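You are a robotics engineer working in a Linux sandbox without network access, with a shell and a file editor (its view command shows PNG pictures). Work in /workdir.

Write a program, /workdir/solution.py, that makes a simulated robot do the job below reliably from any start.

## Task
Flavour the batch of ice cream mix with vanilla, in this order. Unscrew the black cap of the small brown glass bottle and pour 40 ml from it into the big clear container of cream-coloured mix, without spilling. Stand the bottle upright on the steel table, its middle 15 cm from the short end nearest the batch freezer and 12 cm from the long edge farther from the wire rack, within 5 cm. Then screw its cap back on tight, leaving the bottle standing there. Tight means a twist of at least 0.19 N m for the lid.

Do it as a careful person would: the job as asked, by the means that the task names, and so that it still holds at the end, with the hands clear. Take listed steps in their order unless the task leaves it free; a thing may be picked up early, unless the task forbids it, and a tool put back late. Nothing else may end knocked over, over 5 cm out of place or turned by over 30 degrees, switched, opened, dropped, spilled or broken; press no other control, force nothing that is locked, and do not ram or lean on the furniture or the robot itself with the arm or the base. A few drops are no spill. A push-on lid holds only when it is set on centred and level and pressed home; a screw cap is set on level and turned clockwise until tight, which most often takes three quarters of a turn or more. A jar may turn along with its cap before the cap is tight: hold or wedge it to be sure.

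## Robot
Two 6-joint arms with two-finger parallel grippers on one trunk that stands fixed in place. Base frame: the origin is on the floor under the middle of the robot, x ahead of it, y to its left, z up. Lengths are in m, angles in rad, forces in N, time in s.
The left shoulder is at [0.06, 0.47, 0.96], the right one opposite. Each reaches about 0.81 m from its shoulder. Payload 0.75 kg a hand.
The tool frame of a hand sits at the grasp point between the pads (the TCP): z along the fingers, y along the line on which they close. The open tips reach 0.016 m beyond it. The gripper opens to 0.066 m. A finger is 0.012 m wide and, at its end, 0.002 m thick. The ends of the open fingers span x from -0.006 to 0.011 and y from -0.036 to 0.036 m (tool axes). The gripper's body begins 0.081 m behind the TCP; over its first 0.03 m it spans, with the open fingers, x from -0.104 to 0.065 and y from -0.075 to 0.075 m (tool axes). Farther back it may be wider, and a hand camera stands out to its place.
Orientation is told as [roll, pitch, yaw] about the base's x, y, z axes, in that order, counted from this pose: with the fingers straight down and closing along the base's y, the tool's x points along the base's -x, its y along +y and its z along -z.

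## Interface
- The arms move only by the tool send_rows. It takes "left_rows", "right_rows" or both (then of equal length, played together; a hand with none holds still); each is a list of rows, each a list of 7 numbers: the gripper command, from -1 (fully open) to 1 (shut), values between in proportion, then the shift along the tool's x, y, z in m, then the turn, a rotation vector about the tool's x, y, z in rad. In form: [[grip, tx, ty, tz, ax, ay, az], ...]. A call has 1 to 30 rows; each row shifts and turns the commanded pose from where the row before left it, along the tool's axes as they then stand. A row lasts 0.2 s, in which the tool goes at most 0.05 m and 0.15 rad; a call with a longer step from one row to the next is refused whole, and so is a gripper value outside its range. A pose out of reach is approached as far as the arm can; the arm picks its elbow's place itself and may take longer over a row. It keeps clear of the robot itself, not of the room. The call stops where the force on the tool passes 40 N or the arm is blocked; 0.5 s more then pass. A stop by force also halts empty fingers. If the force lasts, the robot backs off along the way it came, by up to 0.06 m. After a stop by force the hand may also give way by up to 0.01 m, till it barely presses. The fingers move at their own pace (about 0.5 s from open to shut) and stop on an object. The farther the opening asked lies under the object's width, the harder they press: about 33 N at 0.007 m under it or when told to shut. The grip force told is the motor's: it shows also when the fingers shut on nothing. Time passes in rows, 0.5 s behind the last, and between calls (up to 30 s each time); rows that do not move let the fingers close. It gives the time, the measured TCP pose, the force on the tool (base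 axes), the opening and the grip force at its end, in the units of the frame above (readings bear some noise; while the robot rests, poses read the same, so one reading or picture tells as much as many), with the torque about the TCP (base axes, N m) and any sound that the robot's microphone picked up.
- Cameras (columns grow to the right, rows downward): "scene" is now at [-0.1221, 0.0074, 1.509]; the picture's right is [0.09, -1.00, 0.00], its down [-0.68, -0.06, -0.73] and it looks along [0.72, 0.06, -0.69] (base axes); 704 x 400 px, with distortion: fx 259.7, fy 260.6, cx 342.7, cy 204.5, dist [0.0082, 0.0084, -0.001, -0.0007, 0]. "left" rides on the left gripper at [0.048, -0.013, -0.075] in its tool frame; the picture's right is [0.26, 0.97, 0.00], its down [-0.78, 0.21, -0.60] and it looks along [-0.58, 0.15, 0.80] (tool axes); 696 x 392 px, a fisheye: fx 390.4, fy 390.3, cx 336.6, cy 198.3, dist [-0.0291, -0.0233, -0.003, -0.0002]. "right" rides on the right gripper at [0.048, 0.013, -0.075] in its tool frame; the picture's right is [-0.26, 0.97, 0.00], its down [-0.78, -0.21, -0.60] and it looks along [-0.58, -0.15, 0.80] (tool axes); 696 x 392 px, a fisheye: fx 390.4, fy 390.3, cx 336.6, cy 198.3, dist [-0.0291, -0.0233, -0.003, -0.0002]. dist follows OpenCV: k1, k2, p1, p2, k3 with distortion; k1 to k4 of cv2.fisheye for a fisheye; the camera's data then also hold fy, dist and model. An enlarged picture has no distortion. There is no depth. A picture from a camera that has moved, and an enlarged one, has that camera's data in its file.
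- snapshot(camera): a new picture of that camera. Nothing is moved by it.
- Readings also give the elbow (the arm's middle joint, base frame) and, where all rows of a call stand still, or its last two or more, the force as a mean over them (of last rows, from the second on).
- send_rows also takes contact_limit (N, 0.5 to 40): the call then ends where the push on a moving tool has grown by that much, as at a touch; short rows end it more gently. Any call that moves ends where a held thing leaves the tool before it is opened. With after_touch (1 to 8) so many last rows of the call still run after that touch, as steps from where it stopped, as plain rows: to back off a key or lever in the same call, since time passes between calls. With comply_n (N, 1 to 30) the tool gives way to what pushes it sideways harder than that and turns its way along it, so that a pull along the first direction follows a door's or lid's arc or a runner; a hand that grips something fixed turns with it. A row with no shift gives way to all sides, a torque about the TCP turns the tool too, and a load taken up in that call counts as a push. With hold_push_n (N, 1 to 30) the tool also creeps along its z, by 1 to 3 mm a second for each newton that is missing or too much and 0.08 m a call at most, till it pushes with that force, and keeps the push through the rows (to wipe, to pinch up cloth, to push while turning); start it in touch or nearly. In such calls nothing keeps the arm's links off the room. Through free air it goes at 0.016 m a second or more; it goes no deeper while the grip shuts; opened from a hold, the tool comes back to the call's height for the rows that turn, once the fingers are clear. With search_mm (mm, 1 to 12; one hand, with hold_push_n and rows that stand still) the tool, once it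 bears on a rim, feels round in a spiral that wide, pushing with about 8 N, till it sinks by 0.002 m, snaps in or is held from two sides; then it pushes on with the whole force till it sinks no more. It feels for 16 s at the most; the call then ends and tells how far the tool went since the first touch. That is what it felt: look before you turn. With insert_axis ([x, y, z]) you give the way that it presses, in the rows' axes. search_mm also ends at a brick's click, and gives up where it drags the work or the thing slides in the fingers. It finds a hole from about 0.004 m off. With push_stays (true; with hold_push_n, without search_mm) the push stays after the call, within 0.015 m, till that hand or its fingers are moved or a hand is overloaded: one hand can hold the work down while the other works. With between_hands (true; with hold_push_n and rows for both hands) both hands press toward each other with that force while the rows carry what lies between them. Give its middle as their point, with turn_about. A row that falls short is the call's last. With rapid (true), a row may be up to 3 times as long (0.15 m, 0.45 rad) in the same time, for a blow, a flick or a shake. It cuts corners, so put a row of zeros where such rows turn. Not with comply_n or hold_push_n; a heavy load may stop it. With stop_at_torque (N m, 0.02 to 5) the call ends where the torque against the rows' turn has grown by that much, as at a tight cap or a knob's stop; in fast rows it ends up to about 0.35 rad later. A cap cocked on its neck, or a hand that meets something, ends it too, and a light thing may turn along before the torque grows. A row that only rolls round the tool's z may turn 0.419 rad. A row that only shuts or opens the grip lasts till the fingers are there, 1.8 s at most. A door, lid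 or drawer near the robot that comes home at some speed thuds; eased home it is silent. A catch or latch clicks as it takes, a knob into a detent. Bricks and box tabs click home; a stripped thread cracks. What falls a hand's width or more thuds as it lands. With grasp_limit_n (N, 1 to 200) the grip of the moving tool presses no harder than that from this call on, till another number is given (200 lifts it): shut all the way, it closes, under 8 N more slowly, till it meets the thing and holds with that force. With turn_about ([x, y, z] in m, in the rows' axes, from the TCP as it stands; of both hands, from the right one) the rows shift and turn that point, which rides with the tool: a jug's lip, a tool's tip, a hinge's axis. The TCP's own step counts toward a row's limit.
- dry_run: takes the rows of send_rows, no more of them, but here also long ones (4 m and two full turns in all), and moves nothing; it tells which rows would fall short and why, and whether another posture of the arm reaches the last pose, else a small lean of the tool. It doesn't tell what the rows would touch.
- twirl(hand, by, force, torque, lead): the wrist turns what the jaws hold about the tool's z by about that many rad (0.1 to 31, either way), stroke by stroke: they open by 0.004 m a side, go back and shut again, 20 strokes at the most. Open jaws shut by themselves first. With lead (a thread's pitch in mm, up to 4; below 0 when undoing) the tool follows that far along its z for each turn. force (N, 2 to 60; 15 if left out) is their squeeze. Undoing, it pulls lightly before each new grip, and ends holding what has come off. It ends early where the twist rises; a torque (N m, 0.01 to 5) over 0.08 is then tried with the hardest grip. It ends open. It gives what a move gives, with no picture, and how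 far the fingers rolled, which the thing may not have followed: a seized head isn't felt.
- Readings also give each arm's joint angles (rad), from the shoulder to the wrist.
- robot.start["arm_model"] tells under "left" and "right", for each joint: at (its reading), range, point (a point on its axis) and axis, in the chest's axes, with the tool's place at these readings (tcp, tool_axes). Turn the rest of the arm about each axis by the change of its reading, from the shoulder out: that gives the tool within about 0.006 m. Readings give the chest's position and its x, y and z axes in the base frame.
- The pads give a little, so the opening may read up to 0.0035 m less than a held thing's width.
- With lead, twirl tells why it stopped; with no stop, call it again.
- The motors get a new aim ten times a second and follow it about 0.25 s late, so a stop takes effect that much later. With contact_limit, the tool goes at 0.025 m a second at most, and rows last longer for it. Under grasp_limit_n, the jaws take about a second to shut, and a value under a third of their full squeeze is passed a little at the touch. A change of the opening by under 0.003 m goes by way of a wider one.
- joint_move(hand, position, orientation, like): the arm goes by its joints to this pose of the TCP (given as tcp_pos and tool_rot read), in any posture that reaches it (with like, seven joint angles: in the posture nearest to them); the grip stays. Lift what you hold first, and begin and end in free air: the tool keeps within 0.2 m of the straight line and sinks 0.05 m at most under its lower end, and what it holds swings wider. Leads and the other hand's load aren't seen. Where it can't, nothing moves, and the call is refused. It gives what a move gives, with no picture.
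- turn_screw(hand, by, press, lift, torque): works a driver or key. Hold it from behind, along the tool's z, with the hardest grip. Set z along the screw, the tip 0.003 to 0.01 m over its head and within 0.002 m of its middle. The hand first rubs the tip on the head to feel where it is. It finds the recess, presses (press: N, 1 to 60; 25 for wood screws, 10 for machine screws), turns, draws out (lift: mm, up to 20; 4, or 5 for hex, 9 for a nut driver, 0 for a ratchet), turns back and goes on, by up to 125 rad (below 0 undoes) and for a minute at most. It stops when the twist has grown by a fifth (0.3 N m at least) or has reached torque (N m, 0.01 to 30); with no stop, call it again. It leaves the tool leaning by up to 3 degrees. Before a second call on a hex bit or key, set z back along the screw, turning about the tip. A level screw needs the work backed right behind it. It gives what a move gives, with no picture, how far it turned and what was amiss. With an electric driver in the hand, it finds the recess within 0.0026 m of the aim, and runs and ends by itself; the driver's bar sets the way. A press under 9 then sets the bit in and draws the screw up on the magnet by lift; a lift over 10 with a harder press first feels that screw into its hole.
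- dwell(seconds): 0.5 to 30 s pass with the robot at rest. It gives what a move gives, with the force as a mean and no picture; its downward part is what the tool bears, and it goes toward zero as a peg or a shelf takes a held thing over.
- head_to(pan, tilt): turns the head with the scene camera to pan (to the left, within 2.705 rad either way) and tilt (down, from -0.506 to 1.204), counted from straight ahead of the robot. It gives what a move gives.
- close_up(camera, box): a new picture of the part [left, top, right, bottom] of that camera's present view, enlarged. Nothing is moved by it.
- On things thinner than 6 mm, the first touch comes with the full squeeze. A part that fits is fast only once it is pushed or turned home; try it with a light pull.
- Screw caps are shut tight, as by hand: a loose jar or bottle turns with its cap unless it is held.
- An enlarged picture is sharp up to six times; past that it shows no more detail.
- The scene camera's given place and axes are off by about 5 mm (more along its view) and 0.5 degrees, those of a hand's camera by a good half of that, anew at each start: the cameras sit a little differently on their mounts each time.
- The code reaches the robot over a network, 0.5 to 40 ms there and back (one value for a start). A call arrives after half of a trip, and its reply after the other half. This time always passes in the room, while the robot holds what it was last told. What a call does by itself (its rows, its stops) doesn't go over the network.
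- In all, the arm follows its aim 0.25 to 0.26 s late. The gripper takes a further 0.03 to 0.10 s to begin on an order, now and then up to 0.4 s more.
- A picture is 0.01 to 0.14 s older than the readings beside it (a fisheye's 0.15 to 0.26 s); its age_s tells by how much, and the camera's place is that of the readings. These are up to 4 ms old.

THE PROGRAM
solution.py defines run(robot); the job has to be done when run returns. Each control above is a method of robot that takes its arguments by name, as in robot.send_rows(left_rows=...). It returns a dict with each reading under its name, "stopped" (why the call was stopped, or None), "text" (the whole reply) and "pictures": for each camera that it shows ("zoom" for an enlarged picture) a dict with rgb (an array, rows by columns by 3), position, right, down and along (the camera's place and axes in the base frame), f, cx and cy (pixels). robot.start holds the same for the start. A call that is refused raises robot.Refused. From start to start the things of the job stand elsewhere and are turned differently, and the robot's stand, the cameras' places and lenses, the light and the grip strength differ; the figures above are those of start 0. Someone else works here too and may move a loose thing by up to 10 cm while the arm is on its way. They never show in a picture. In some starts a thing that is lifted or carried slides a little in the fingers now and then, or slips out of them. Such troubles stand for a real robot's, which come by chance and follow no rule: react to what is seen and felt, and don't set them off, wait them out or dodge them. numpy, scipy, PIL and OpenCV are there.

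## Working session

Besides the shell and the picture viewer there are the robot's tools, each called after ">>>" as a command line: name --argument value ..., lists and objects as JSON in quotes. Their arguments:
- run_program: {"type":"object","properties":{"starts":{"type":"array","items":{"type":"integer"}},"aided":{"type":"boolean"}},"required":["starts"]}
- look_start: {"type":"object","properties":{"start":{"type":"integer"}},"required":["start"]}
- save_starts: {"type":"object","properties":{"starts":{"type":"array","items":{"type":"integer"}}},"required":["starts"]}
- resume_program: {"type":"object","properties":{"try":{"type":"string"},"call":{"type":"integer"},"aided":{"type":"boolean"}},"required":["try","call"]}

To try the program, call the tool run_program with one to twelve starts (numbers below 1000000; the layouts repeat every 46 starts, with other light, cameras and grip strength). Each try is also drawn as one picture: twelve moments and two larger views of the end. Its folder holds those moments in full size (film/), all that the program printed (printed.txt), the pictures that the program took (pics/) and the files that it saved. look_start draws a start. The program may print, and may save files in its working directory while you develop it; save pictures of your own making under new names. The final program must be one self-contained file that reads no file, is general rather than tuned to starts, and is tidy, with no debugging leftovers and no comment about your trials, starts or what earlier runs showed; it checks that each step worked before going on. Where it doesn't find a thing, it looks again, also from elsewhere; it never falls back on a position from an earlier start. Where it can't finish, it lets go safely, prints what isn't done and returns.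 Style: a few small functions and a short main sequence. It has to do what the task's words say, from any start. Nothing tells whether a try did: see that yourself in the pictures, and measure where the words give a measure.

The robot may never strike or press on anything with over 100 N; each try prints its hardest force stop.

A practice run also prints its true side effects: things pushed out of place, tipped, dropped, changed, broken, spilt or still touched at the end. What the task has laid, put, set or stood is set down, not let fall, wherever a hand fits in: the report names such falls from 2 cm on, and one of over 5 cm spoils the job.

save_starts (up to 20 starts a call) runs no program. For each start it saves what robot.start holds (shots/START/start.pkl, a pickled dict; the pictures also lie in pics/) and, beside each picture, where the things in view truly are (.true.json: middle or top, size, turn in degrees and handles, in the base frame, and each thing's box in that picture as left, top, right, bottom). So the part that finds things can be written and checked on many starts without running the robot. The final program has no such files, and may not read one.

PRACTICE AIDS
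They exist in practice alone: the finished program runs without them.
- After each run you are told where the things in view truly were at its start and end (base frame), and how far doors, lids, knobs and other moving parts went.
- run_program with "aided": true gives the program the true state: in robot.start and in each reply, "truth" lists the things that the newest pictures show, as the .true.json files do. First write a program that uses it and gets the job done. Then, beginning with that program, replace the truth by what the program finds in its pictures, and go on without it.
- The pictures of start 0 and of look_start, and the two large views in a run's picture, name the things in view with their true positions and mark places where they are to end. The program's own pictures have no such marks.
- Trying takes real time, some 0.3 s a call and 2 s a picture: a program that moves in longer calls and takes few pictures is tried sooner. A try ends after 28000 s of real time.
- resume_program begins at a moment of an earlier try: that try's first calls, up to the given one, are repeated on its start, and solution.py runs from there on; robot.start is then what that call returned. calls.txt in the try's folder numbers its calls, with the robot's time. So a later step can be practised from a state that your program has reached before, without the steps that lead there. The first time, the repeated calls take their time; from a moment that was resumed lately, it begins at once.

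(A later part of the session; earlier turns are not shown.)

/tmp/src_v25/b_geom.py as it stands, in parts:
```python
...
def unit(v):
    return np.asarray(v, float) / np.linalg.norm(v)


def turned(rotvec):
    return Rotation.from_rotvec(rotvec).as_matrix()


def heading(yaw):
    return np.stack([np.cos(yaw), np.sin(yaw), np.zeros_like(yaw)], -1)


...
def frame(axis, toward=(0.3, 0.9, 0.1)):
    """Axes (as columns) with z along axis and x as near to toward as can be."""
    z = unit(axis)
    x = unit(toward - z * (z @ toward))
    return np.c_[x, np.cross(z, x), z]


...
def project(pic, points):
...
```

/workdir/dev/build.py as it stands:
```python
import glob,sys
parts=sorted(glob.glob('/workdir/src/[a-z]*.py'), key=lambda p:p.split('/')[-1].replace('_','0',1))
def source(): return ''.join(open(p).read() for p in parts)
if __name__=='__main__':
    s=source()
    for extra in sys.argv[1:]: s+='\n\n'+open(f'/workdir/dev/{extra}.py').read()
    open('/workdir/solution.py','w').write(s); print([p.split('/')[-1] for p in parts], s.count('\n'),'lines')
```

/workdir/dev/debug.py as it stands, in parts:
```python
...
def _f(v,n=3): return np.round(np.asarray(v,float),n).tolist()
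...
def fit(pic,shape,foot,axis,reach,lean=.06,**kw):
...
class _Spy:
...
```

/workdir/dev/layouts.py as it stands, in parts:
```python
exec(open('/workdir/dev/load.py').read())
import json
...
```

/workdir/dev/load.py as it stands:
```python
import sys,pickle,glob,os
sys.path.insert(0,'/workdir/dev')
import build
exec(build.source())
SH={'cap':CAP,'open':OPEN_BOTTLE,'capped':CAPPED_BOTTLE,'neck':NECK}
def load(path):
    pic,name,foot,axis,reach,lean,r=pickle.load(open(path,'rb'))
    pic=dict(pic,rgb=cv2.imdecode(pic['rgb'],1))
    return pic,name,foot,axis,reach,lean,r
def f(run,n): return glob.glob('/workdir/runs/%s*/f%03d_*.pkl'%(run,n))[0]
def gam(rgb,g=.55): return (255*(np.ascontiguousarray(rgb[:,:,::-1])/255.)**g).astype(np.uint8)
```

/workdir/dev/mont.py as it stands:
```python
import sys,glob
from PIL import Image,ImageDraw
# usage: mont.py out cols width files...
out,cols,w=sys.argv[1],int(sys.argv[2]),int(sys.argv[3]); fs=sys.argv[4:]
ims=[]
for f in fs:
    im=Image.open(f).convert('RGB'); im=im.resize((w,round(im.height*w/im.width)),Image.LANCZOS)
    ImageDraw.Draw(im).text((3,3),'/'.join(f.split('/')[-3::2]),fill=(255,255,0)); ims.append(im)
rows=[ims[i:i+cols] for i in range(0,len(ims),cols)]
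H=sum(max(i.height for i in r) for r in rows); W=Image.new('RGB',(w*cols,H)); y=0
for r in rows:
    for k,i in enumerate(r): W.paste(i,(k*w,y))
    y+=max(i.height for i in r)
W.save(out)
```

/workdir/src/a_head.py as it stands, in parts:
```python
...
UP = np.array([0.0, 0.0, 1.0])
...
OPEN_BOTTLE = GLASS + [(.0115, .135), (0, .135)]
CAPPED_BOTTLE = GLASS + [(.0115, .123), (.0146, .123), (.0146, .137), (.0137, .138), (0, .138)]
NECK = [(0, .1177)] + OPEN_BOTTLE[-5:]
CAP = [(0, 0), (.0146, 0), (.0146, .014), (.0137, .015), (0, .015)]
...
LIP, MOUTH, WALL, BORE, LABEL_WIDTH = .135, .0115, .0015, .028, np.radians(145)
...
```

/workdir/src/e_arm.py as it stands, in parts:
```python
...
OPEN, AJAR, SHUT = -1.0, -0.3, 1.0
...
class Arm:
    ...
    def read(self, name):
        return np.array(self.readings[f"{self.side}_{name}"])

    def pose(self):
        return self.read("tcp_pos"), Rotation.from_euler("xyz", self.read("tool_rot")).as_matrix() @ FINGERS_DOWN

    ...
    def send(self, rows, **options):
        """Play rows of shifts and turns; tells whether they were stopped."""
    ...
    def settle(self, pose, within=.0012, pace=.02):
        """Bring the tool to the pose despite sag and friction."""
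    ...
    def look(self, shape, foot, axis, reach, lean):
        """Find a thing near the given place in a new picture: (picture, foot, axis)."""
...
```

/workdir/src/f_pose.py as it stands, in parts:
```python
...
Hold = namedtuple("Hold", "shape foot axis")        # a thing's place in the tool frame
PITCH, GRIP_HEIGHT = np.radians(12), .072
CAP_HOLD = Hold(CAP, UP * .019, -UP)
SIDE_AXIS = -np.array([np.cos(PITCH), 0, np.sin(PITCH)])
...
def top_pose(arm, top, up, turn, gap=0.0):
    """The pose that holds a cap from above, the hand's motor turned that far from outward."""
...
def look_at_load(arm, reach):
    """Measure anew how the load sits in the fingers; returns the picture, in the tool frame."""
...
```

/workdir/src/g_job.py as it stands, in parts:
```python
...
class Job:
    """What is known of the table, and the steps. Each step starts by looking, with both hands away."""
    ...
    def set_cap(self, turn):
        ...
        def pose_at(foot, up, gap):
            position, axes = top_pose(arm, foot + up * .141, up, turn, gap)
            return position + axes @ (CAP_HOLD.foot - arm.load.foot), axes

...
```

```bash
cd /workdir; python3 dev/mont.py /tmp/m.png 2 600 runs/032_start4/f005_look_at_load.jpg runs/032_start4/f016_look_at_load.jpg runs/032_start1/f026_look_at_load.jpg runs/032_start1/f038_look_at_load.jpg; ./show 032_start2 | grep -B4 -A22 -m1 "left the tool" | grep -v "down \[" | cut -c1-150;  ./show 032_start2 "find_cap|spot cap|TRUE lid" | uniq | cut -c1-150 | head; ./show 032_start2 "look_at_load" | cut -c1-135 | sed 's/d mm \[[^]]*\]//' | awk '{print $1,$2,$6,$8,$10,$11,$12,$14,$15,$16}' | head -30
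```

```text
[125.2 #93] LAY_CAP
[125.2 #93]   cap_place [0.485, -0.302, 0.89] (0)
[125.2 #93]   free_turns [-2.7, -0.1]
[127.9 #95]   settle r [0.327, -0.047, 1.114] err [-1.4, -1.6, 3.0] [-0.0, 0.0, 0.2] q [1.01, 0.58, 0.0, 0.52, 0.0, 1.96, -2.8] F33 (2)
[127.9 #96]   STOPPED send_rows stopped in row 15 (right hand): the held thing left the tool; the commanded pose is now the measured one
[127.9 #96]   SOUND thud
[131.8 #96]   twist 5.14 -> turn -2.29 z 1.1195 T -0.09 w 0.0000 True
[135.6 #97]   settle r [0.485, -0.302, 1.114] err [-2.9, -0.9, 7.2] [1.7, -0.0, -0.1] q [0.36, 0.4, 0.0, 0.8, 0.03, 1.93, 2.34] F26 (1)
[139.2 #99]   settle r [0.485, -0.302, 0.924] err [-1.1, -0.2, -2.9] [0.0, -0.0, -1.0] q [0.38, 0.41, 0.0, 1.47, -0.01, 1.28, 2.37] F4 (2)
[143.4 #102]   touch_down r -0.0024 at [0.4854, -0.3013, 0.9059] (3)
[144.9 #103]   set_grip r -1.0 w 0.0654 F 0 (1)
[147.9 #104]   settle r [0.486, -0.303, 1.114] err [0.5, 3.1, 3.4] [0.3, 0.6, 0.5] q [0.38, 0.44, 0.0, 0.75, 0.01, 1.96, 2.34] F27 (1)
[149.2 #105]   swing r [0.339, -0.361, 1.204] err [7.4, 3.4, -8.3] [-0.3, 1.4, 0.2] q [0.37, -0.05, 0.0, 1.16, 0.0, 2.06, 2.33] F17 (1)
[151.6 #106]   swing r [0.395, -0.339, 1.34] err [7.4, 2.6, -9.4] [-0.1, 1.9, -0.2] q [0.37, -0.52, 0.0, 1.65, -0.01, 0.68, 0.02] F15 (1)
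[152.4 #107]   swing r [0.404, -0.364, 1.34] err [6.4, 3.7, -9.9] [-0.6, 1.6, 0.3] q [0.3, -0.52, 0.0, 1.65, 0.0, 0.68, -0.01] F4 (1)
[152.4 #107] POUR
        TRUE vanilla [0.328, -0.044, 0.957] yaw 163.0 tilt 0
[152.4 #108]   find_container 1.81 [0.574, -0.101, 0.89]
        TRUE vanilla [0.328, -0.044, 0.957] yaw 163.0 tilt 0
[152.4 #110]   fit 12 spot open q 0.97 foot [0.335, -0.0459, 0.8896] d mm [-1.8, 2.8, -0.2] axis [-0.006, 0.001, 1.0]
[152.4 #110]   label_bearing 75 (yaw 165)
[152.4 #110] LIFT_BOTTLE right
[152.4 #110] HOLD_BOTTLE right
[154.7 #111]   swing r [0.256, -0.168, 1.34] err [5.8, 5.1, -10.3] [-1.5, 0.8, -0.4] q [1.0, -0.52, 0.0, 1.66, -0.01, 0.68, 0.01] F9 (1)
[156.4 #112]   swing r [0.278, -0.134, 1.084] err [0.6, -0.5, -0.6] [-0.1, 0.4, -0.2] q [0.99, -0.4, 0.0, 2.44, 0.0, -0.25, 0.0] F6 (1)
[ 11.4 #13]   fit 1 spot capped q 0.98 foot [0.348, 0.0364, 0.8898] d mm [-1.4, -0.7, -0.2] axis [-0.005, 0.0, 1.0]
        TRUE lid [0.33, -0.047, 1.021] yaw -96.0 tilt 0
[ 60.4 #48]   fit 6 spot capped q 0.97 foot [0.3368, -0.0488, 0.8898] d mm [-0.2, 1.2, -0.2] axis [-0.004, 0.0, 1.0]
        TRUE lid [0.399, -0.05, 0.897] yaw 18.0 tilt 0
[497.2 #372]   fit 50 spot cap q 0.00 foot [0.4817, -0.2885, 0.89] d mm [-3.3, 13.5, -0.0] axis [0.0, 0.0, 1.0]
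[497.2 #372]   find_cap 0.64 [0.403, -0.052, 0.89]
[497.2 #373]   fit 51 spot cap q 0.68 foot [0.4044, -0.0522, 0.89] d mm [1.2, -0.3, -0.0] axis [-0.0, -0.0, 1.0]
[ 40.5 look_at_load q foot [0.0711, -0.0002, axis [-0.974, 0.004,
[180.9 #135] open 0.90 [0.0704, -0.0001, 0.0123] [-0.97, 0.003, -0.242]
[189.2 #144] open 0.88 [0.0704, -0.0001, 0.0125] [-0.97, 0.003, -0.245]
[201.4 #151] open 0.88 [0.0704, -0.0001, 0.0124] [-0.97, 0.003, -0.244]
[213.5 #158] open 0.88 [0.0706, -0.0002, 0.0109] [-0.969, -0.001, -0.246]
[225.7 #165] open 0.88 [0.0723, 0.0013, 0.0118] [-0.951, -0.026, -0.309]
[232.2 #170] open 0.73 [0.0773, 0.0026, 0.0107] [-0.941, -0.047, -0.335]
[275.7 #208] open 0.86 [0.0698, -0.0005, 0.0127] [-0.974, 0.005, -0.228]
[280.6 #214] open 0.88 [0.07, -0.0006, 0.0128] [-0.973, 0.006, -0.23]
[292.8 #221] open 0.91 [0.0699, -0.0006, 0.0129] [-0.973, 0.006, -0.23]
[304.9 #228] open 0.88 [0.07, -0.0005, 0.0128] [-0.973, 0.005, -0.23]
[317.1 #235] open 0.92 [0.069, -0.0013, 0.014] [-0.971, 0.011, -0.238]
[329.1 #242] open 0.87 [0.0699, -0.0006, 0.0131] [-0.963, -0.004, -0.268]
[333.3 #247] open 0.87 [0.0701, -0.0011, 0.014] [-0.959, 0.006, -0.283]
[348.5 #257] open 0.86 [0.0711, 0.0006, 0.0127] [-0.953, -0.024, -0.302]
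[354.4 #262] open 0.89 [0.0718, 0.001, 0.0124] [-0.952, -0.022, -0.306]
[398.1 #300] open 0.83 [0.0724, -0.0005, 0.0131] [-0.966, 0.003, -0.258]
[401.9 #305] open 0.89 [0.0714, -0.0014, 0.0143] [-0.964, 0.01, -0.267]
[413.9 #312] open 0.83 [0.0708, -0.0018, 0.0149] [-0.962, 0.013, -0.273]
[426.1 #319] open 0.81 [0.0708, -0.0018, 0.015] [-0.961, 0.014, -0.275]
[438.2 #326] open 0.86 [0.0707, -0.0019, 0.015] [-0.961, 0.015, -0.275]
[450.2 #333] open 0.87 [0.0704, -0.0021, 0.0154] [-0.96, 0.016, -0.279]
[462.5 #340] open 0.87 [0.0704, -0.0021, 0.0153] [-0.96, 0.016, -0.278]
[474.8 #347] open 0.88 [0.0705, -0.0021, 0.0152] [-0.961, 0.016, -0.277]
[481.0 #353] open 0.85 [0.0745, 0.0009, 0.0132] [-0.953, -0.019, -0.303]
[545.1 #409] cap 0.67 [0.0006, -0.0002, 0.0179] [0.003, 0.006, -1.0]
[564.9 #430] cap 0.80 [0.0007, -0.0002, 0.018] [-0.036, 0.002, -0.999]
[585.5 #450] cap 0.73 [0.0007, -0.0002, 0.0181] [-0.031, 0.0, -1.0]
```

View /tmp/m.png

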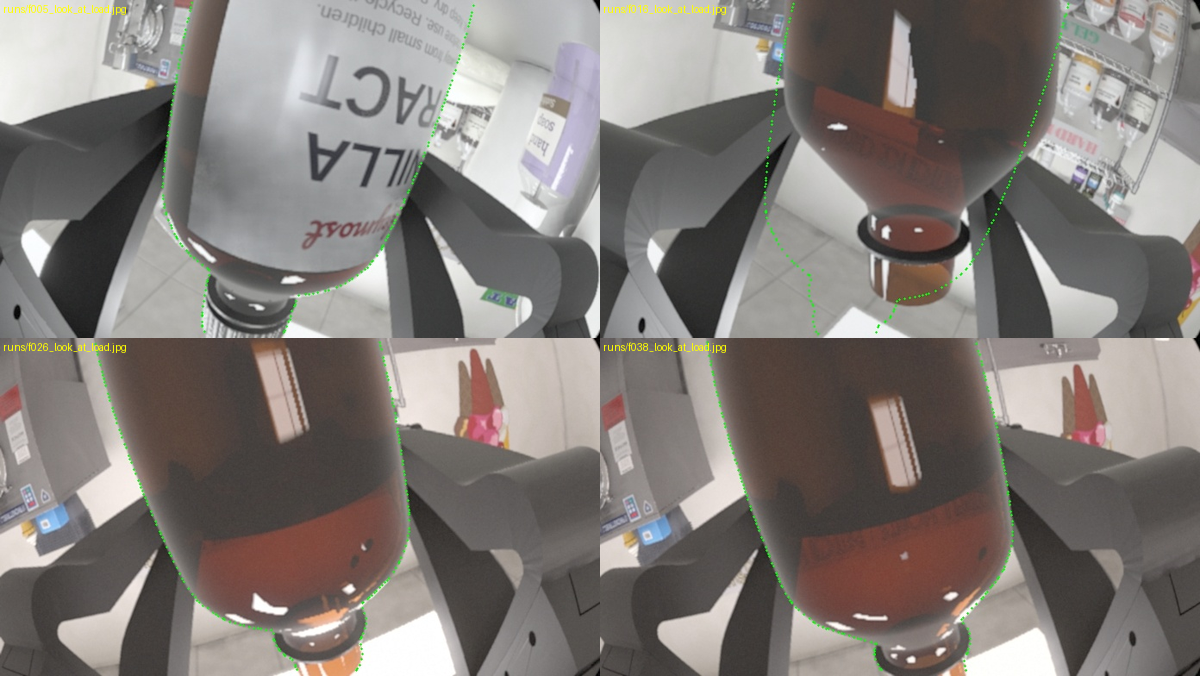

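```bash
cd /workdir; python3 - <<'E'
exec(open('/workdir/dev/load.py').read())
ims=[]
for n in (21,22,23,25,27,29):
    pic,name,foot,axis,reach,lean,r=load(f('030_start4',n)); foot,axis=r[:2]
    im=gam(pic['rgb'],.45); eye=(pic['position']-foot)@axis
    axes=frame(axis,pic['position']-foot)
    for z in (.05,.06,.07,.08):
        for a,c in ((0,(0,255,0)),(np.pi,(255,255,0))):
            for u,v in project(pic,foot+(BORE*heading(a+np.array([-.6,0,.6]))+UP*z)@axes.T): cv2.circle(im,(int(u),int(v)),2,c,-1)
            cv2.putText(im,'%d'%(z*1e3),(int(u)+4,int(v)),0,.4,c,1)
    cv2.putText(im,'%d eye %.4f'%(n,eye),(150,20),0,.6,(0,255,255),2); ims.append(im[:,120:600])
cv2.imwrite('/tmp/m.png',np.vstack([np.hstack(ims[:3]),np.hstack(ims[3:])]))
E
```

```text
(no output)
```

View /tmp/m.png

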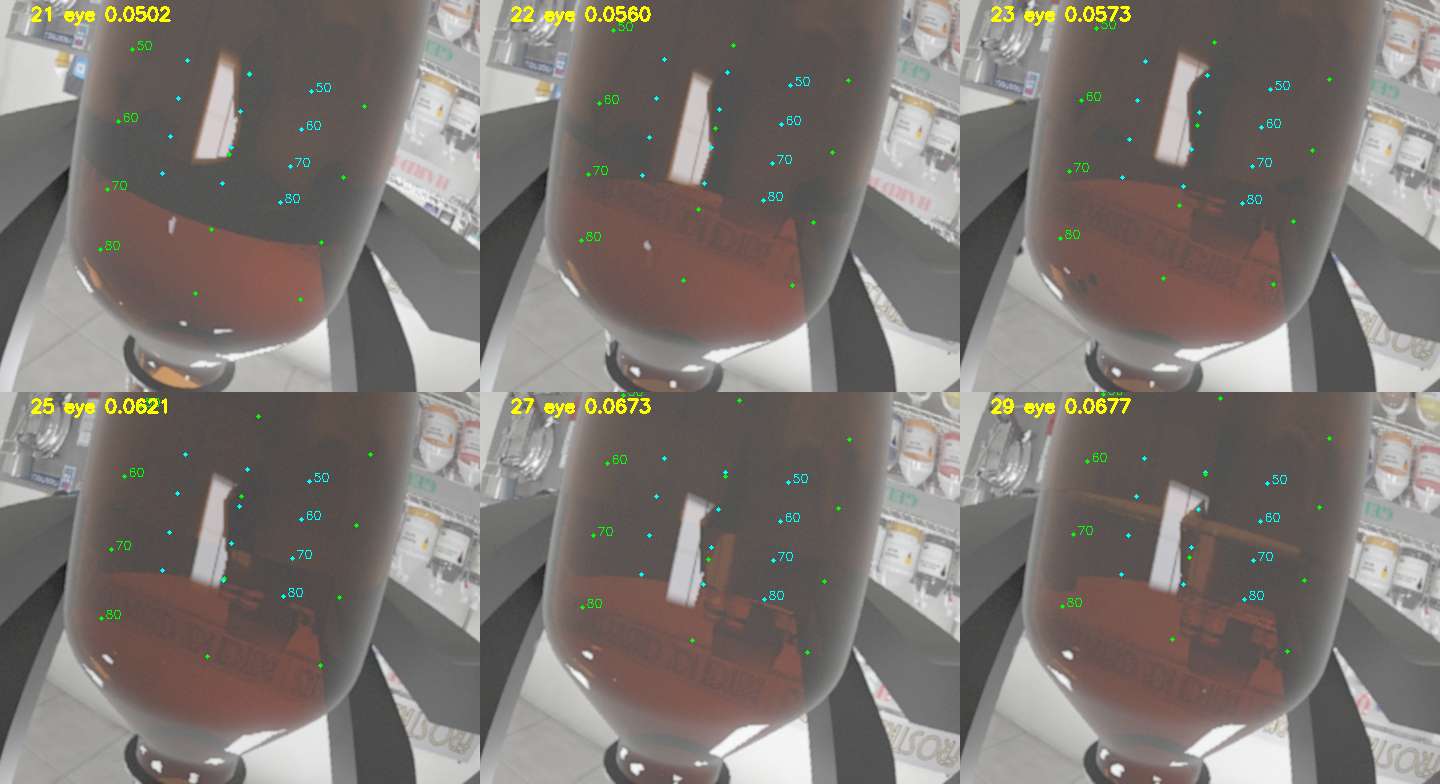

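```bash
cd /workdir; python3 - <<'E'
exec(open('/workdir/dev/load.py').read())
import time
for n in (16,17,19,21):
    pic,name,foot,axis,reach,lean,r=load(f('032_start4',n)); t=time.time(); res=[]
    for slide in (.012,.028,.044):
        for pitch in (-.2,0,.2):
            ax=turned([0,pitch,0])@SIDE_AXIS
            res.append(fit(pic,OPEN_BOTTLE,-(GRIP_HEIGHT+slide)*ax-[0,0,.003],ax,.012,.2))
    res.sort(key=lambda r:-r[2])
    print(n,'%.1fs'%(time.time()-t),[(np.round(a,3).tolist(),np.round(b,2).tolist(),round(c,2)) for a,b,c in res[:3]],[round(r[2],2) for r in res[3:]])
# cap or no cap
out={}
for p in sorted(glob.glob('/workdir/runs/03[02]_*/f*_spot.pkl')):
    pic,name,foot,axis,reach,lean,r=load(p)
    if name=='cap' or r[2]<.5: continue
    a=fit(pic,CAP,r[0]+UP*.123,UP,.001,.005)[2]; b=fit(pic,NECK,r[0],UP,.001,.005)[2]
    c=[fit(pic,s,r[0],UP,(.003,.003,.0005),.005)[2] for s in(CAPPED_BOTTLE,OPEN_BOTTLE)]
    out.setdefault(name,[]).append('%.2f/%.2f(%+.2f)'%(a,b,c[0]-c[1]))
for k,v in out.items(): print(k,*v)
E
```

```text
16 6.4s [([0.099, -0.017, 0.02], [-0.93, 0.23, -0.27], 0.83), ([0.099, -0.017, 0.02], [-0.93, 0.23, -0.27], 0.83), ([0.097, -0.012, 0.027], [-0.93, 0.2, -0.32], 0.76)] [0.76, 0.7, 0.69, 0.5, 0.43, 0.41]
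17 6.0s [([0.099, -0.017, 0.02], [-0.93, 0.23, -0.28], 0.83), ([0.099, -0.017, 0.02], [-0.93, 0.23, -0.28], 0.83), ([0.099, -0.017, 0.021], [-0.93, 0.23, -0.28], 0.83)] [0.76, 0.75, 0.68, 0.49, 0.49, 0.41]
19 7.0s [([0.099, -0.018, 0.02], [-0.93, 0.24, -0.28], 0.87), ([0.099, -0.018, 0.02], [-0.93, 0.24, -0.27], 0.85), ([0.097, -0.012, 0.028], [-0.92, 0.2, -0.33], 0.84)] [0.76, 0.76, 0.62, 0.48, 0.42, 0.41]
21 7.1s [([0.099, -0.018, 0.021], [-0.93, 0.24, -0.28], 0.86), ([0.099, -0.018, 0.021], [-0.93, 0.24, -0.28], 0.86), ([0.099, -0.018, 0.021], [-0.93, 0.24, -0.28], 0.83)] [0.76, 0.74, 0.66, 0.48, 0.47, 0.41]
capped 0.69/0.53(+0.17) 0.75/0.46(+0.20) 0.86/0.45(+0.29) 0.86/0.45(+0.22) 0.83/0.49(+0.22) 0.59/0.61(+0.01) 0.66/0.48(+0.08) 0.88/0.49(+0.27) 0.74/0.49(+0.21) 0.72/0.50(+0.19) 0.88/0.41(+0.21) 0.85/0.48(+0.21) 0.81/0.43(+0.15) 0.74/0.44(+0.12)
open 0.28/0.93(-0.19) 0.25/0.85(-0.22) 0.27/0.87(-0.21) 0.13/0.94(-0.28) 0.18/0.94(-0.19) 0.17/0.83(-0.20) 0.19/0.88(-0.22) 0.18/0.85(-0.20) 0.21/0.86(-0.21) 0.16/0.87(-0.20) 0.22/0.80(-0.20) 0.38/0.76(-0.20) 0.36/0.72(-0.19) 0.22/0.98(-0.28) 0.27/0.84(-0.16) 0.25/0.81(-0.12) 0.25/0.81(-0.15) 0.28/0.80(-0.13) 0.24/0.83(-0.25) 0.31/0.73(-0.14) 0.27/0.71(-0.13) 0.19/0.98(-0.21) 0.21/0.80(-0.07) 0.18/0.78(-0.04) 0.24/0.84(-0.09) 0.21/0.78(-0.06) 0.19/0.98(-0.19) 0.24/0.84(-0.19) 0.27/0.85(-0.18) 0.29/0.85(-0.19)
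```

```bash
cd /workdir; for s in 6 2 1; do echo == $s; ./show 032_start$s | sed -n '/SET_CAP/,/twist/p' | grep -v "down \[" | sed 's/ q \[.*\] F/ F/; s/set_cap //' | cut -c1-125 | awk '!/settle/ || /\(([3-9]|10)\)/'; done
```

```text
== 6
[359.4 #265] SET_CAP 
[361.6 #268]   fit 34 look_at_load cap q 0.73 foot [0.0003, 0.0005, 0.0201] d mm [0.3, 0.5, 1.1] axis [0.004, 0.005, -1.0]
[363.0 #270]   fit 35 close_in open q 0.83 foot [0.343, 0.0529, 0.8915] d mm [-3.0, 3.5, -0.9] axis [0.036, 0.049, 0.998]
[366.7 #274]   fit 36 close_in open q 0.73 foot [0.3445, 0.0539, 0.8917] d mm [1.5, 1.0, 0.2] axis [0.028, 0.048, 0.998]
[377.2 #283]   settle l [0.349, 0.062, 1.066] err [1.0, -0.7, 0.0] [-0.2, 0.1, 0.3] F8 (9)
[378.2 #285]   fit 37 neck q 0.90 foot [0.345, 0.0547, 0.8921] d mm [0.6, 0.7, 0.4] axis [0.029, 0.049, 0.998]
[382.8 #289]   settle l [0.35, 0.062, 1.052] err [-0.7, 0.5, -1.4] [0.2, 0.1, 0.2] F12 (4)
[383.8 #291]   fit 38 neck q 0.97 foot [0.3456, 0.0554, 0.8932] d mm [0.5, 0.7, 1.1] axis [0.028, 0.048, 0.998]
[393.3 #300]   settle l [0.35, 0.062, 1.051] err [-0.4, 0.3, -1.6] [0.1, 0.1, 0.3] F13 (9)
[397.9 #303]   touch_down l 0.0058 at [0.3497, 0.0637, 1.0448] (3)
[398.9 #305]   fit 39 neck q 0.90 foot [0.3458, 0.0563, 0.8935] d mm [0.2, 0.9, 0.3] axis [0.028, 0.048, 0.998]
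[400.2 #307]   fit 40 look_at_load cap q 0.56 foot [-0.0001, 0.0006, 0.0205] d mm [-0.4, 0.1, 0.4] axis [0.012, -0.0, -1.0]
[406.6 #312]   settle l [0.35, 0.064, 1.068] err [0.4, -0.2, -1.6] [0.3, 0.1, 0.0] F7 (5)
[407.6 #314]   fit 41 neck q 0.88 foot [0.3455, 0.0553, 0.8926] d mm [-0.3, -1.0, -0.9] axis [0.029, 0.049, 0.998]
[412.6 #318]   settle l [0.35, 0.062, 1.053] err [1.3, -0.9, 0.0] [-0.1, 0.1, 0.2] F24 (4)
[413.6 #320]   fit 42 neck q 0.88 foot [0.3459, 0.0561, 0.8933] d mm [0.4, 0.8, 0.6] axis [0.029, 0.048, 0.998]
[417.0 #323]   settle l [0.35, 0.063, 1.052] err [0.1, 0.8, 0.2] [-0.3, -0.2, -0.1] F27 (3)
[424.0 #328]   touch_down l 0.0050 at [0.35, 0.0631, 1.0445] (5)
[425.0 #330]   fit 43 neck q 0.97 foot [0.3461, 0.0563, 0.8931] d mm [0.2, 0.2, -0.2] axis [0.029, 0.048, 0.998]
[426.2 #332]   fit 44 look_at_load cap q 0.69 foot [-0.0002, 0.0006, 0.0206] d mm [-0.1, 0.0, 0.1] axis [0.02, -0.005, -1.0]
[433.0 #337]   settle l [0.351, 0.064, 1.067] err [0.6, -0.1, 0.2] [-0.0, 0.0, -0.4] F19 (5)
[434.0 #339]   fit 45 neck q 0.87 foot [0.3451, 0.0554, 0.8924] d mm [-1.0, -0.9, -0.6] axis [0.029, 0.049, 0.998]
[441.9 #346]   settle l [0.349, 0.063, 1.053] err [0.9, -0.6, -1.3] [0.1, -0.1, -0.4] F21 (7)
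[443.0 #348]   fit 46 neck q 0.95 foot [0.3457, 0.0562, 0.8927] d mm [0.6, 0.7, 0.3] axis [0.029, 0.048, 0.998]
[449.3 #354]   settle l [0.35, 0.063, 1.051] err [-0.1, -0.4, -0.2] [-0.2, -0.1, -0.1] F7 (6)
[456.9 #359]   touch_down l -0.0021 at [0.3497, 0.0632, 1.037] (5)
[458.0 #361]   fit 47 neck q 1.00 foot [0.3452, 0.057, 0.8936] d mm [-0.5, 0.8, 0.9] axis [0.029, 0.047, 0.998]
[459.1 #363]   fit 48 look_at_load cap q 0.67 foot [-0.0003, 0.0007, 0.0205] d mm [-0.1, 0.0, -0.1] axis [0.018, -0.005, -1.0
[465.5 #364]   twist 3.20 -> turn -2.70 z 1.0348 T 0.06 w 0.0269 
== 2
[543.2 #406] SET_CAP 
[545.1 #409]   fit 57 look_at_load cap q 0.67 foot [0.0006, -0.0002, 0.0179] d mm [0.6, -0.2, -1.1] axis [0.003, 0.006, -1.0]
[546.6 #411]   fit 58 close_in open q 0.87 foot [0.3772, -0.2061, 0.8881] d mm [-4.4, -5.1, -0.8] axis [-0.001, 0.027, 1.0]
[549.1 #414]   fit 59 close_in open q 0.85 foot [0.3773, -0.2059, 0.8888] d mm [0.1, 0.2, 0.6] axis [-0.0, 0.029, 1.0]
[552.2 #417]   fit 60 neck q 0.90 foot [0.3775, -0.2056, 0.8891] d mm [0.2, 0.3, 0.3] axis [-0.0, 0.029, 1.0]
[555.1 #420]   fit 61 neck q 1.00 foot [0.3775, -0.2054, 0.8904] d mm [-0.0, 0.1, 1.3] axis [0.0, 0.029, 1.0]
[558.1 #423]   settle r [0.377, -0.201, 1.046] err [0.3, -0.6, -0.2] [-0.2, -0.3, -0.1] F8 (3)
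[562.7 #426]   touch_down r 0.0064 at [0.377, -0.1998, 1.0406] (3)
[563.7 #428]   fit 62 neck q 0.85 foot [0.3777, -0.2054, 0.8904] d mm [0.2, 0.0, 0.0] axis [-0.0, 0.029, 1.0]
[564.9 #430]   fit 63 look_at_load cap q 0.80 foot [0.0007, -0.0002, 0.018] d mm [0.1, -0.0, 0.1] axis [-0.036, 0.002, -0.999
[569.2 #434]   fit 64 neck q 0.89 foot [0.3777, -0.2059, 0.8892] d mm [0.1, -0.5, -1.3] axis [0.0, 0.029, 1.0]
[572.7 #437]   settle r [0.377, -0.202, 1.047] err [0.3, -0.5, -0.5] [0.1, 0.1, 0.0] F8 (3)
[573.7 #439]   fit 65 neck q 1.00 foot [0.3775, -0.2058, 0.8907] d mm [-0.2, 0.1, 1.6] axis [0.0, 0.029, 1.0]
[583.2 #446]   touch_down r -0.0025 at [0.3768, -0.2014, 1.0322] (5)
[584.3 #448]   fit 66 neck q 1.00 foot [0.3782, -0.2049, 0.8904] d mm [0.8, 0.9, -0.4] axis [-0.0, 0.029, 1.0]
[585.5 #450]   fit 67 look_at_load cap q 0.73 foot [0.0007, -0.0002, 0.0181] d mm [-0.0, 0.0, 0.1] axis [-0.031, 0.0, -1.0]
[590.2 #451]   twist 2.10 -> turn 0.72 z 1.0311 T 0.06 w 0.0274 
== 1
[697.8 #528] SET_CAP 
[700.2 #531]   fit 75 look_at_load cap q 0.55 foot [-0.0002, -0.0002, 0.0185] d mm [-0.2, -0.2, -0.5] axis [-0.009, -0.001, -
[701.6 #533]   fit 76 close_in open q 0.86 foot [0.3502, -0.2057, 0.8896] d mm [-0.4, -3.7, -0.7] axis [0.005, 0.038, 0.999]
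[704.2 #536]   fit 77 close_in open q 0.79 foot [0.351, -0.205, 0.8915] d mm [0.8, 0.7, 1.9] axis [0.003, 0.036, 0.999]
[707.0 #539]   fit 78 neck q 0.85 foot [0.351, -0.2045, 0.8918] d mm [-0.0, 0.5, 0.3] axis [0.004, 0.036, 0.999]
[712.2 #543]   settle r [0.352, -0.199, 1.05] err [-0.4, -0.3, -0.8] [-0.2, 0.3, 0.2] F8 (4)
[713.3 #545]   fit 79 neck q 0.91 foot [0.3511, -0.2044, 0.8944] d mm [0.1, 0.1, 2.6] axis [0.003, 0.036, 0.999]
[723.6 #553]   touch_down r -0.0058 at [0.3516, -0.1979, 1.033] (7)
[724.6 #555]   fit 80 neck q 0.96 foot [0.3515, -0.2029, 0.8903] d mm [0.3, 1.5, -4.1] axis [0.003, 0.036, 0.999]
[725.9 #557]   fit 81 look_at_load cap q 0.66 foot [-0.0009, -0.0003, 0.0193] d mm [-0.8, -0.1, 0.8] axis [0.003, 0.008, -1.0
[732.1 #558]   twist 3.01 -> turn -0.19 z 1.0312 T 0.07 w 0.0270 
```

```bash
cd /workdir; cat > dev/x_search.py <<'E'
def run(robot):
    robot=_Spy(robot); rd=dict(robot.start)
    import pickle
    st=dict(robot.start); st['pictures']=pickle.load(open('/workdir/shots/6/start.pkl','rb'))['pictures']
    class R:
        start=st
        def __getattr__(s,n): return getattr(robot,n)
    job=Job(R()); job.readings.update(rd); _R['job']=job
    arm=job.arms[1]; arm.grip=SHUT
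    arm.load=Hold(CAP,np.array([0.0003,0.0005,0.0201]),-UP); foot=np.array([0.3456, 0.0554, 0.8932]); up=unit([0.028, 0.048, 0.998]); turn=.5
    def pose_at(foot, up, gap):
        position, axes = top_pose(arm, foot + up * .141, up, turn, gap)
        return position + axes @ (CAP_HOLD.foot - arm.load.foot), axes
    def where(): return _f((arm.pose()[0]-pose_at(foot,up,0)[0])@pose_at(foot,up,0)[1]*1e3,1)
    for i,(x,y) in enumerate([(2,0),(-2,0),(0,2),(0,-2),(3,3),(-3,-3),(3,-3),(-3,3)]):
        off=pose_at(foot,up,0)[1]@[x*1e-3,y*1e-3,0]
        arm.settle(pose_at(foot,up,.02),.002,.005)
        look_at_load(arm,.003); foot=arm.look(NECK,foot,up,.003,.003)[1]
        arm.settle(pose_at(foot+off,up,.013),.001,.005)
        print('>> offset',x,y,'at',where()); t=job.readings['t']
        arm.send(np.zeros((3,6)),hold_push_n=8,search_mm=5)
        print('>> after %.1f s'%(job.readings['t']-t),where(),'F',arm.read('contact_force'),'|',job.readings['text'][:330].split('\n')[0])
        robot.snapshot(camera='scene')
E
python3 dev/build.py debug x_search
```

```text
['a_head.py', 'b_geom.py', 'c_scene.py', 'd_fit.py', 'd2_bottle.py', 'e_arm.py', 'f_pose.py', 'g_job.py'] 1296 lines
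```

>>> resume_program --try "032_start6" --call 291 --aided true

```text
start 6: the program ran to its end; ended at 604 s after 105 calls; force stops 0; side effects: vanilla extract is still touched; vanilla extract/cap is still touched; picture: runs/033_start6/film.png
truly, at the start (base frame, m): vanilla extract bottle middle [0.404, 0.088, 0.957], turned 174.0 degrees; clear mix container middle [0.569, 0.136, 1.032], turned 0.0 degrees; big white pail middle [0.45, 0.571, 1.007], turned -20.0 degrees; soap pump middle [0.479, 0.35, 1.066], slid to -0.0 (shut 0.0, open 0.013); tall white ice cream tub middle [0.45, 0.571, 1.027], turned -90.0 degrees; lilac hand soap middle [0.475, 0.353, 0.965], turned 2.0 degrees; lid middle [0.404, 0.088, 1.021], turned 174.0 degrees; white spatula middle [0.716, 0.471, 1.011], turned -70.0 degrees; white tasting spoon middle [0.471, 0.811, 0.951], turned -50.0 degrees; short white ice cream tub middle [0.7, 0.465, 0.998], turned -90.0 degrees
truly, at the end (base frame, m): vanilla extract bottle middle [0.352, 0.063, 0.958], turned 51.0 degrees; clear mix container middle [0.569, 0.136, 1.032], turned 0.0 degrees; lid middle [0.352, 0.063, 1.024], turned 51.0 degrees; lilac hand soap middle [0.475, 0.353, 0.965], turned 2.0 degrees; soap pump middle [0.479, 0.35, 1.066], slid to -0.0 (shut 0.0, open 0.013)
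truly, parts that move: soap pump slides from 0 (shut) to 13 (open) mm: -0 at the start, -0 to -0 on the way, -0 at the end
, 0.063, 1.058] err [-0.9, -0.5, -1.5] [-0.1, 0.3, -0.7] q [0.93, 0.53, 0.0, 0.82, 0.06, 1.78, 0.48] F28 (5)
[527.0 #69]   fit 11 look_at_load cap q 0.74 foot [0.0009, 0.0007, 0.0194] d mm [0.1, -0.0, -0.1] axis [-0.026, -0.041, -0.999]
[528.4 #71]   fit 12 run neck q 1.00 foot [0.3474, 0.0544, 0.8935] d mm [2.8, -2.1, 1.1] axis [0.028, 0.048, 0.998]
[531.1 #73]   settle l [0.354, 0.057, 1.052] err [0.2, 0.0, 0.4] [0.2, -0.1, 0.2] q [0.93, 0.57, 0.0, 0.77, 0.05, 1.79, 0.49] F26 (2)
>> offset -3 -3 at [-3.1, -3.0, -13.4]
>> after 17.6 s [-11.4, -3.5, -6.0] F [-12.9   9.7  11.3] | t: 548.7
        TRUE vanilla [0.355, 0.061, 0.958] yaw 51.0 tilt 1
        TRUE clear m [0.569, 0.136, 1.032] yaw 0.0 tilt 0
        TRUE lid [0.362, 0.052, 1.033] yaw 51.0 tilt 1
[555.5 #80]   settle l [0.353, 0.061, 1.059] err [-0.8, -0.0, 0.5] [-0.2, 0.1, -0.3] q [0.93, 0.55, 0.0, 0.78, 0.06, 1.8, 0.48] F11 (5)
[556.5 #82]   fit 13 look_at_load cap q 0.71 foot [0.0009, 0.0007, 0.0194] d mm [-0.0, 0.0, 0.0] axis [-0.026, -0.042, -0.999]
[557.9 #84]   fit 14 run neck q 0.81 foot [0.3469, 0.0555, 0.8926] d mm [-0.5, 1.1, -0.8] axis [0.029, 0.047, 0.999]
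[560.4 #86]   settle l [0.348, 0.061, 1.051] err [-0.1, 0.7, -0.3] [-0.1, -0.2, 0.1] q [0.94, 0.52, 0.0, 0.85, 0.05, 1.74, 0.49] F31 (2)
>> offset 3 -3 at [3.4, -2.4, -12.7]
>> after 17.9 s [-3.6, -1.5, -7.1] F [-1.9 -1.4 21. ] | t: 578.3
        TRUE vanilla [0.357, 0.06, 0.958] yaw 50.0 tilt 2
        TRUE clear m [0.569, 0.136, 1.032] yaw 0.0 tilt 0
        TRUE lid [0.356, 0.058, 1.033] yaw 50.0 tilt 2
[584.6 #93]   settle l [0.352, 0.062, 1.058] err [-0.8, 0.1, 1.0] [-0.1, -0.1, 0.1] q [0.93, 0.54, 0.0, 0.8, 0.05, 1.78, 0.49] F26 (5)
[585.6 #95]   fit 15 look_at_load cap q 0.72 foot [0.0008, 0.0007, 0.0194] d mm [-0.0, -0.0, 0.0] axis [-0.023, -0.045, -0.999]
[587.0 #97]   fit 16 run neck q 0.97 foot [0.3474, 0.055, 0.8937] d mm [0.4, -0.5, 1.1] axis [0.028, 0.048, 0.998]
[594.0 #103]   settle l [0.356, 0.063, 1.052] err [-1.0, -0.6, -0.6] [0.1, 0.1, 0.0] q [0.92, 0.55, 0.0, 0.81, 0.05, 1.77, 0.49] F23 (6)
>> offset -3 3 at [-2.4, 2.1, -12.4]
[594.0 #104]   STOPPED send_rows stopped in row 3 (left hand): it sank and bears again, or is held from two sides; the commanded pose is now the measured one
>> after 9.7 s [2.2, 2.1, 2.6] F [-2.4  2.9 -0.2] | t: 603.7
        TRUE vanilla [0.352, 0.063, 0.958] yaw 51.0 tilt 1
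        TRUE clear m [0.569, 0.136, 1.032] yaw 0.0 tilt 0
        TRUE lid [0.352, 0.063, 1.024] yaw 51.0 tilt 1
```

```bash
cd /workdir; ./show 033_start6 ">>|STOPPED|SOUND|look_at_load|TRUE van" | cut -c1-175; grep ">> after" runs/033_start6/printed.txt | head -2
```

```text
[387.4 #4]   fit 1 look_at_load cap q 0.77 foot [0.0003, 0.0005, 0.02] d mm [0.0, 0.0, -0.1] axis [0.009, 0.004, -1.0]
>> offset 2 0 at [1.8, -1.0, -13.7]
>> after 17.5 s [-4.1, -1.2, -6.0] F [-10.9  18.8   4.2] | t: 411.3
        TRUE vanilla [0.357, 0.06, 0.958] yaw 49.0 tilt 0
[417.7 #18]   fit 3 look_at_load cap q 0.69 foot [0.0003, 0.0005, 0.0201] d mm [-0.1, 0.0, 0.1] axis [0.007, 0.0, -1.0]
>> offset -2 0 at [-1.8, 0.5, -13.6]
[424.2 #25]   STOPPED send_rows stopped in row 3 (left hand): it sank and bears again, or is held from two sides; the commanded pose is now the measured one
>> after 11.2 s [0.6, 2.4, 2.5] F [-2.3  3.4 -0.7] | t: 435.4
        TRUE vanilla [0.353, 0.063, 0.958] yaw 50.0 tilt 0
[438.0 #29]   fit 5 look_at_load cap q 0.68 foot [0.0007, 0.0006, 0.0196] d mm [0.4, 0.1, -0.5] axis [0.003, -0.016, -1.0]
>> offset 0 2 at [0.9, 1.8, -13.0]
>> after 17.9 s [-2.5, 2.5, -7.2] F [ 0.6 -1.2 21. ] | t: 462.7
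        TRUE vanilla [0.356, 0.061, 0.958] yaw 50.0 tilt 1
[469.1 #44]   fit 7 look_at_load cap q 0.68 foot [0.0008, 0.0007, 0.0195] d mm [0.1, 0.1, -0.1] axis [-0.004, -0.031, -1.0]
>> offset 0 -2 at [-0.2, -2.5, -12.1]
>> after 17.3 s [-8.5, -1.8, -6.4] F [  6.4 -10.5  33.7] | t: 490.6
        TRUE vanilla [0.355, 0.061, 0.958] yaw 50.0 tilt 1
[498.3 #57]   fit 9 look_at_load cap q 0.74 foot [0.0008, 0.0008, 0.0194] d mm [0.1, 0.1, -0.0] axis [-0.023, -0.044, -0.999]
>> offset 3 3 at [3.7, 3.6, -13.4]
>> after 17.9 s [-4.3, 4.5, -7.0] F [ 2.5 -7.6 30.7] | t: 519.3
        TRUE vanilla [0.357, 0.06, 0.958] yaw 50.0 tilt 2
[527.0 #69]   fit 11 look_at_load cap q 0.74 foot [0.0009, 0.0007, 0.0194] d mm [0.1, -0.0, -0.1] axis [-0.026, -0.041, -0.999]
>> offset -3 -3 at [-3.1, -3.0, -13.4]
>> after 17.6 s [-11.4, -3.5, -6.0] F [-12.9   9.7  11.3] | t: 548.7
        TRUE vanilla [0.355, 0.061, 0.958] yaw 51.0 tilt 1
[556.5 #82]   fit 13 look_at_load cap q 0.71 foot [0.0009, 0.0007, 0.0194] d mm [-0.0, 0.0, 0.0] axis [-0.026, -0.042, -0.999]
>> offset 3 -3 at [3.4, -2.4, -12.7]
>> after 17.9 s [-3.6, -1.5, -7.1] F [-1.9 -1.4 21. ] | t: 578.3
        TRUE vanilla [0.357, 0.06, 0.958] yaw 50.0 tilt 2
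[585.6 #95]   fit 15 look_at_load cap q 0.72 foot [0.0008, 0.0007, 0.0194] d mm [-0.0, -0.0, 0.0] axis [-0.023, -0.045, -0.999]
>> offset -3 3 at [-2.4, 2.1, -12.4]
[594.0 #104]   STOPPED send_rows stopped in row 3 (left hand): it sank and bears again, or is held from two sides; the commanded pose is now the measured one
>> after 9.7 s [2.2, 2.1, 2.6] F [-2.4  2.9 -0.2] | t: 603.7
        TRUE vanilla [0.352, 0.063, 0.958] yaw 51.0 tilt 1
>> after 17.5 s [-4.1, -1.2, -6.0] F [-10.9  18.8   4.2] | t: 411.3
>> after 11.2 s [0.6, 2.4, 2.5] F [-2.3  3.4 -0.7] | t: 435.4
```

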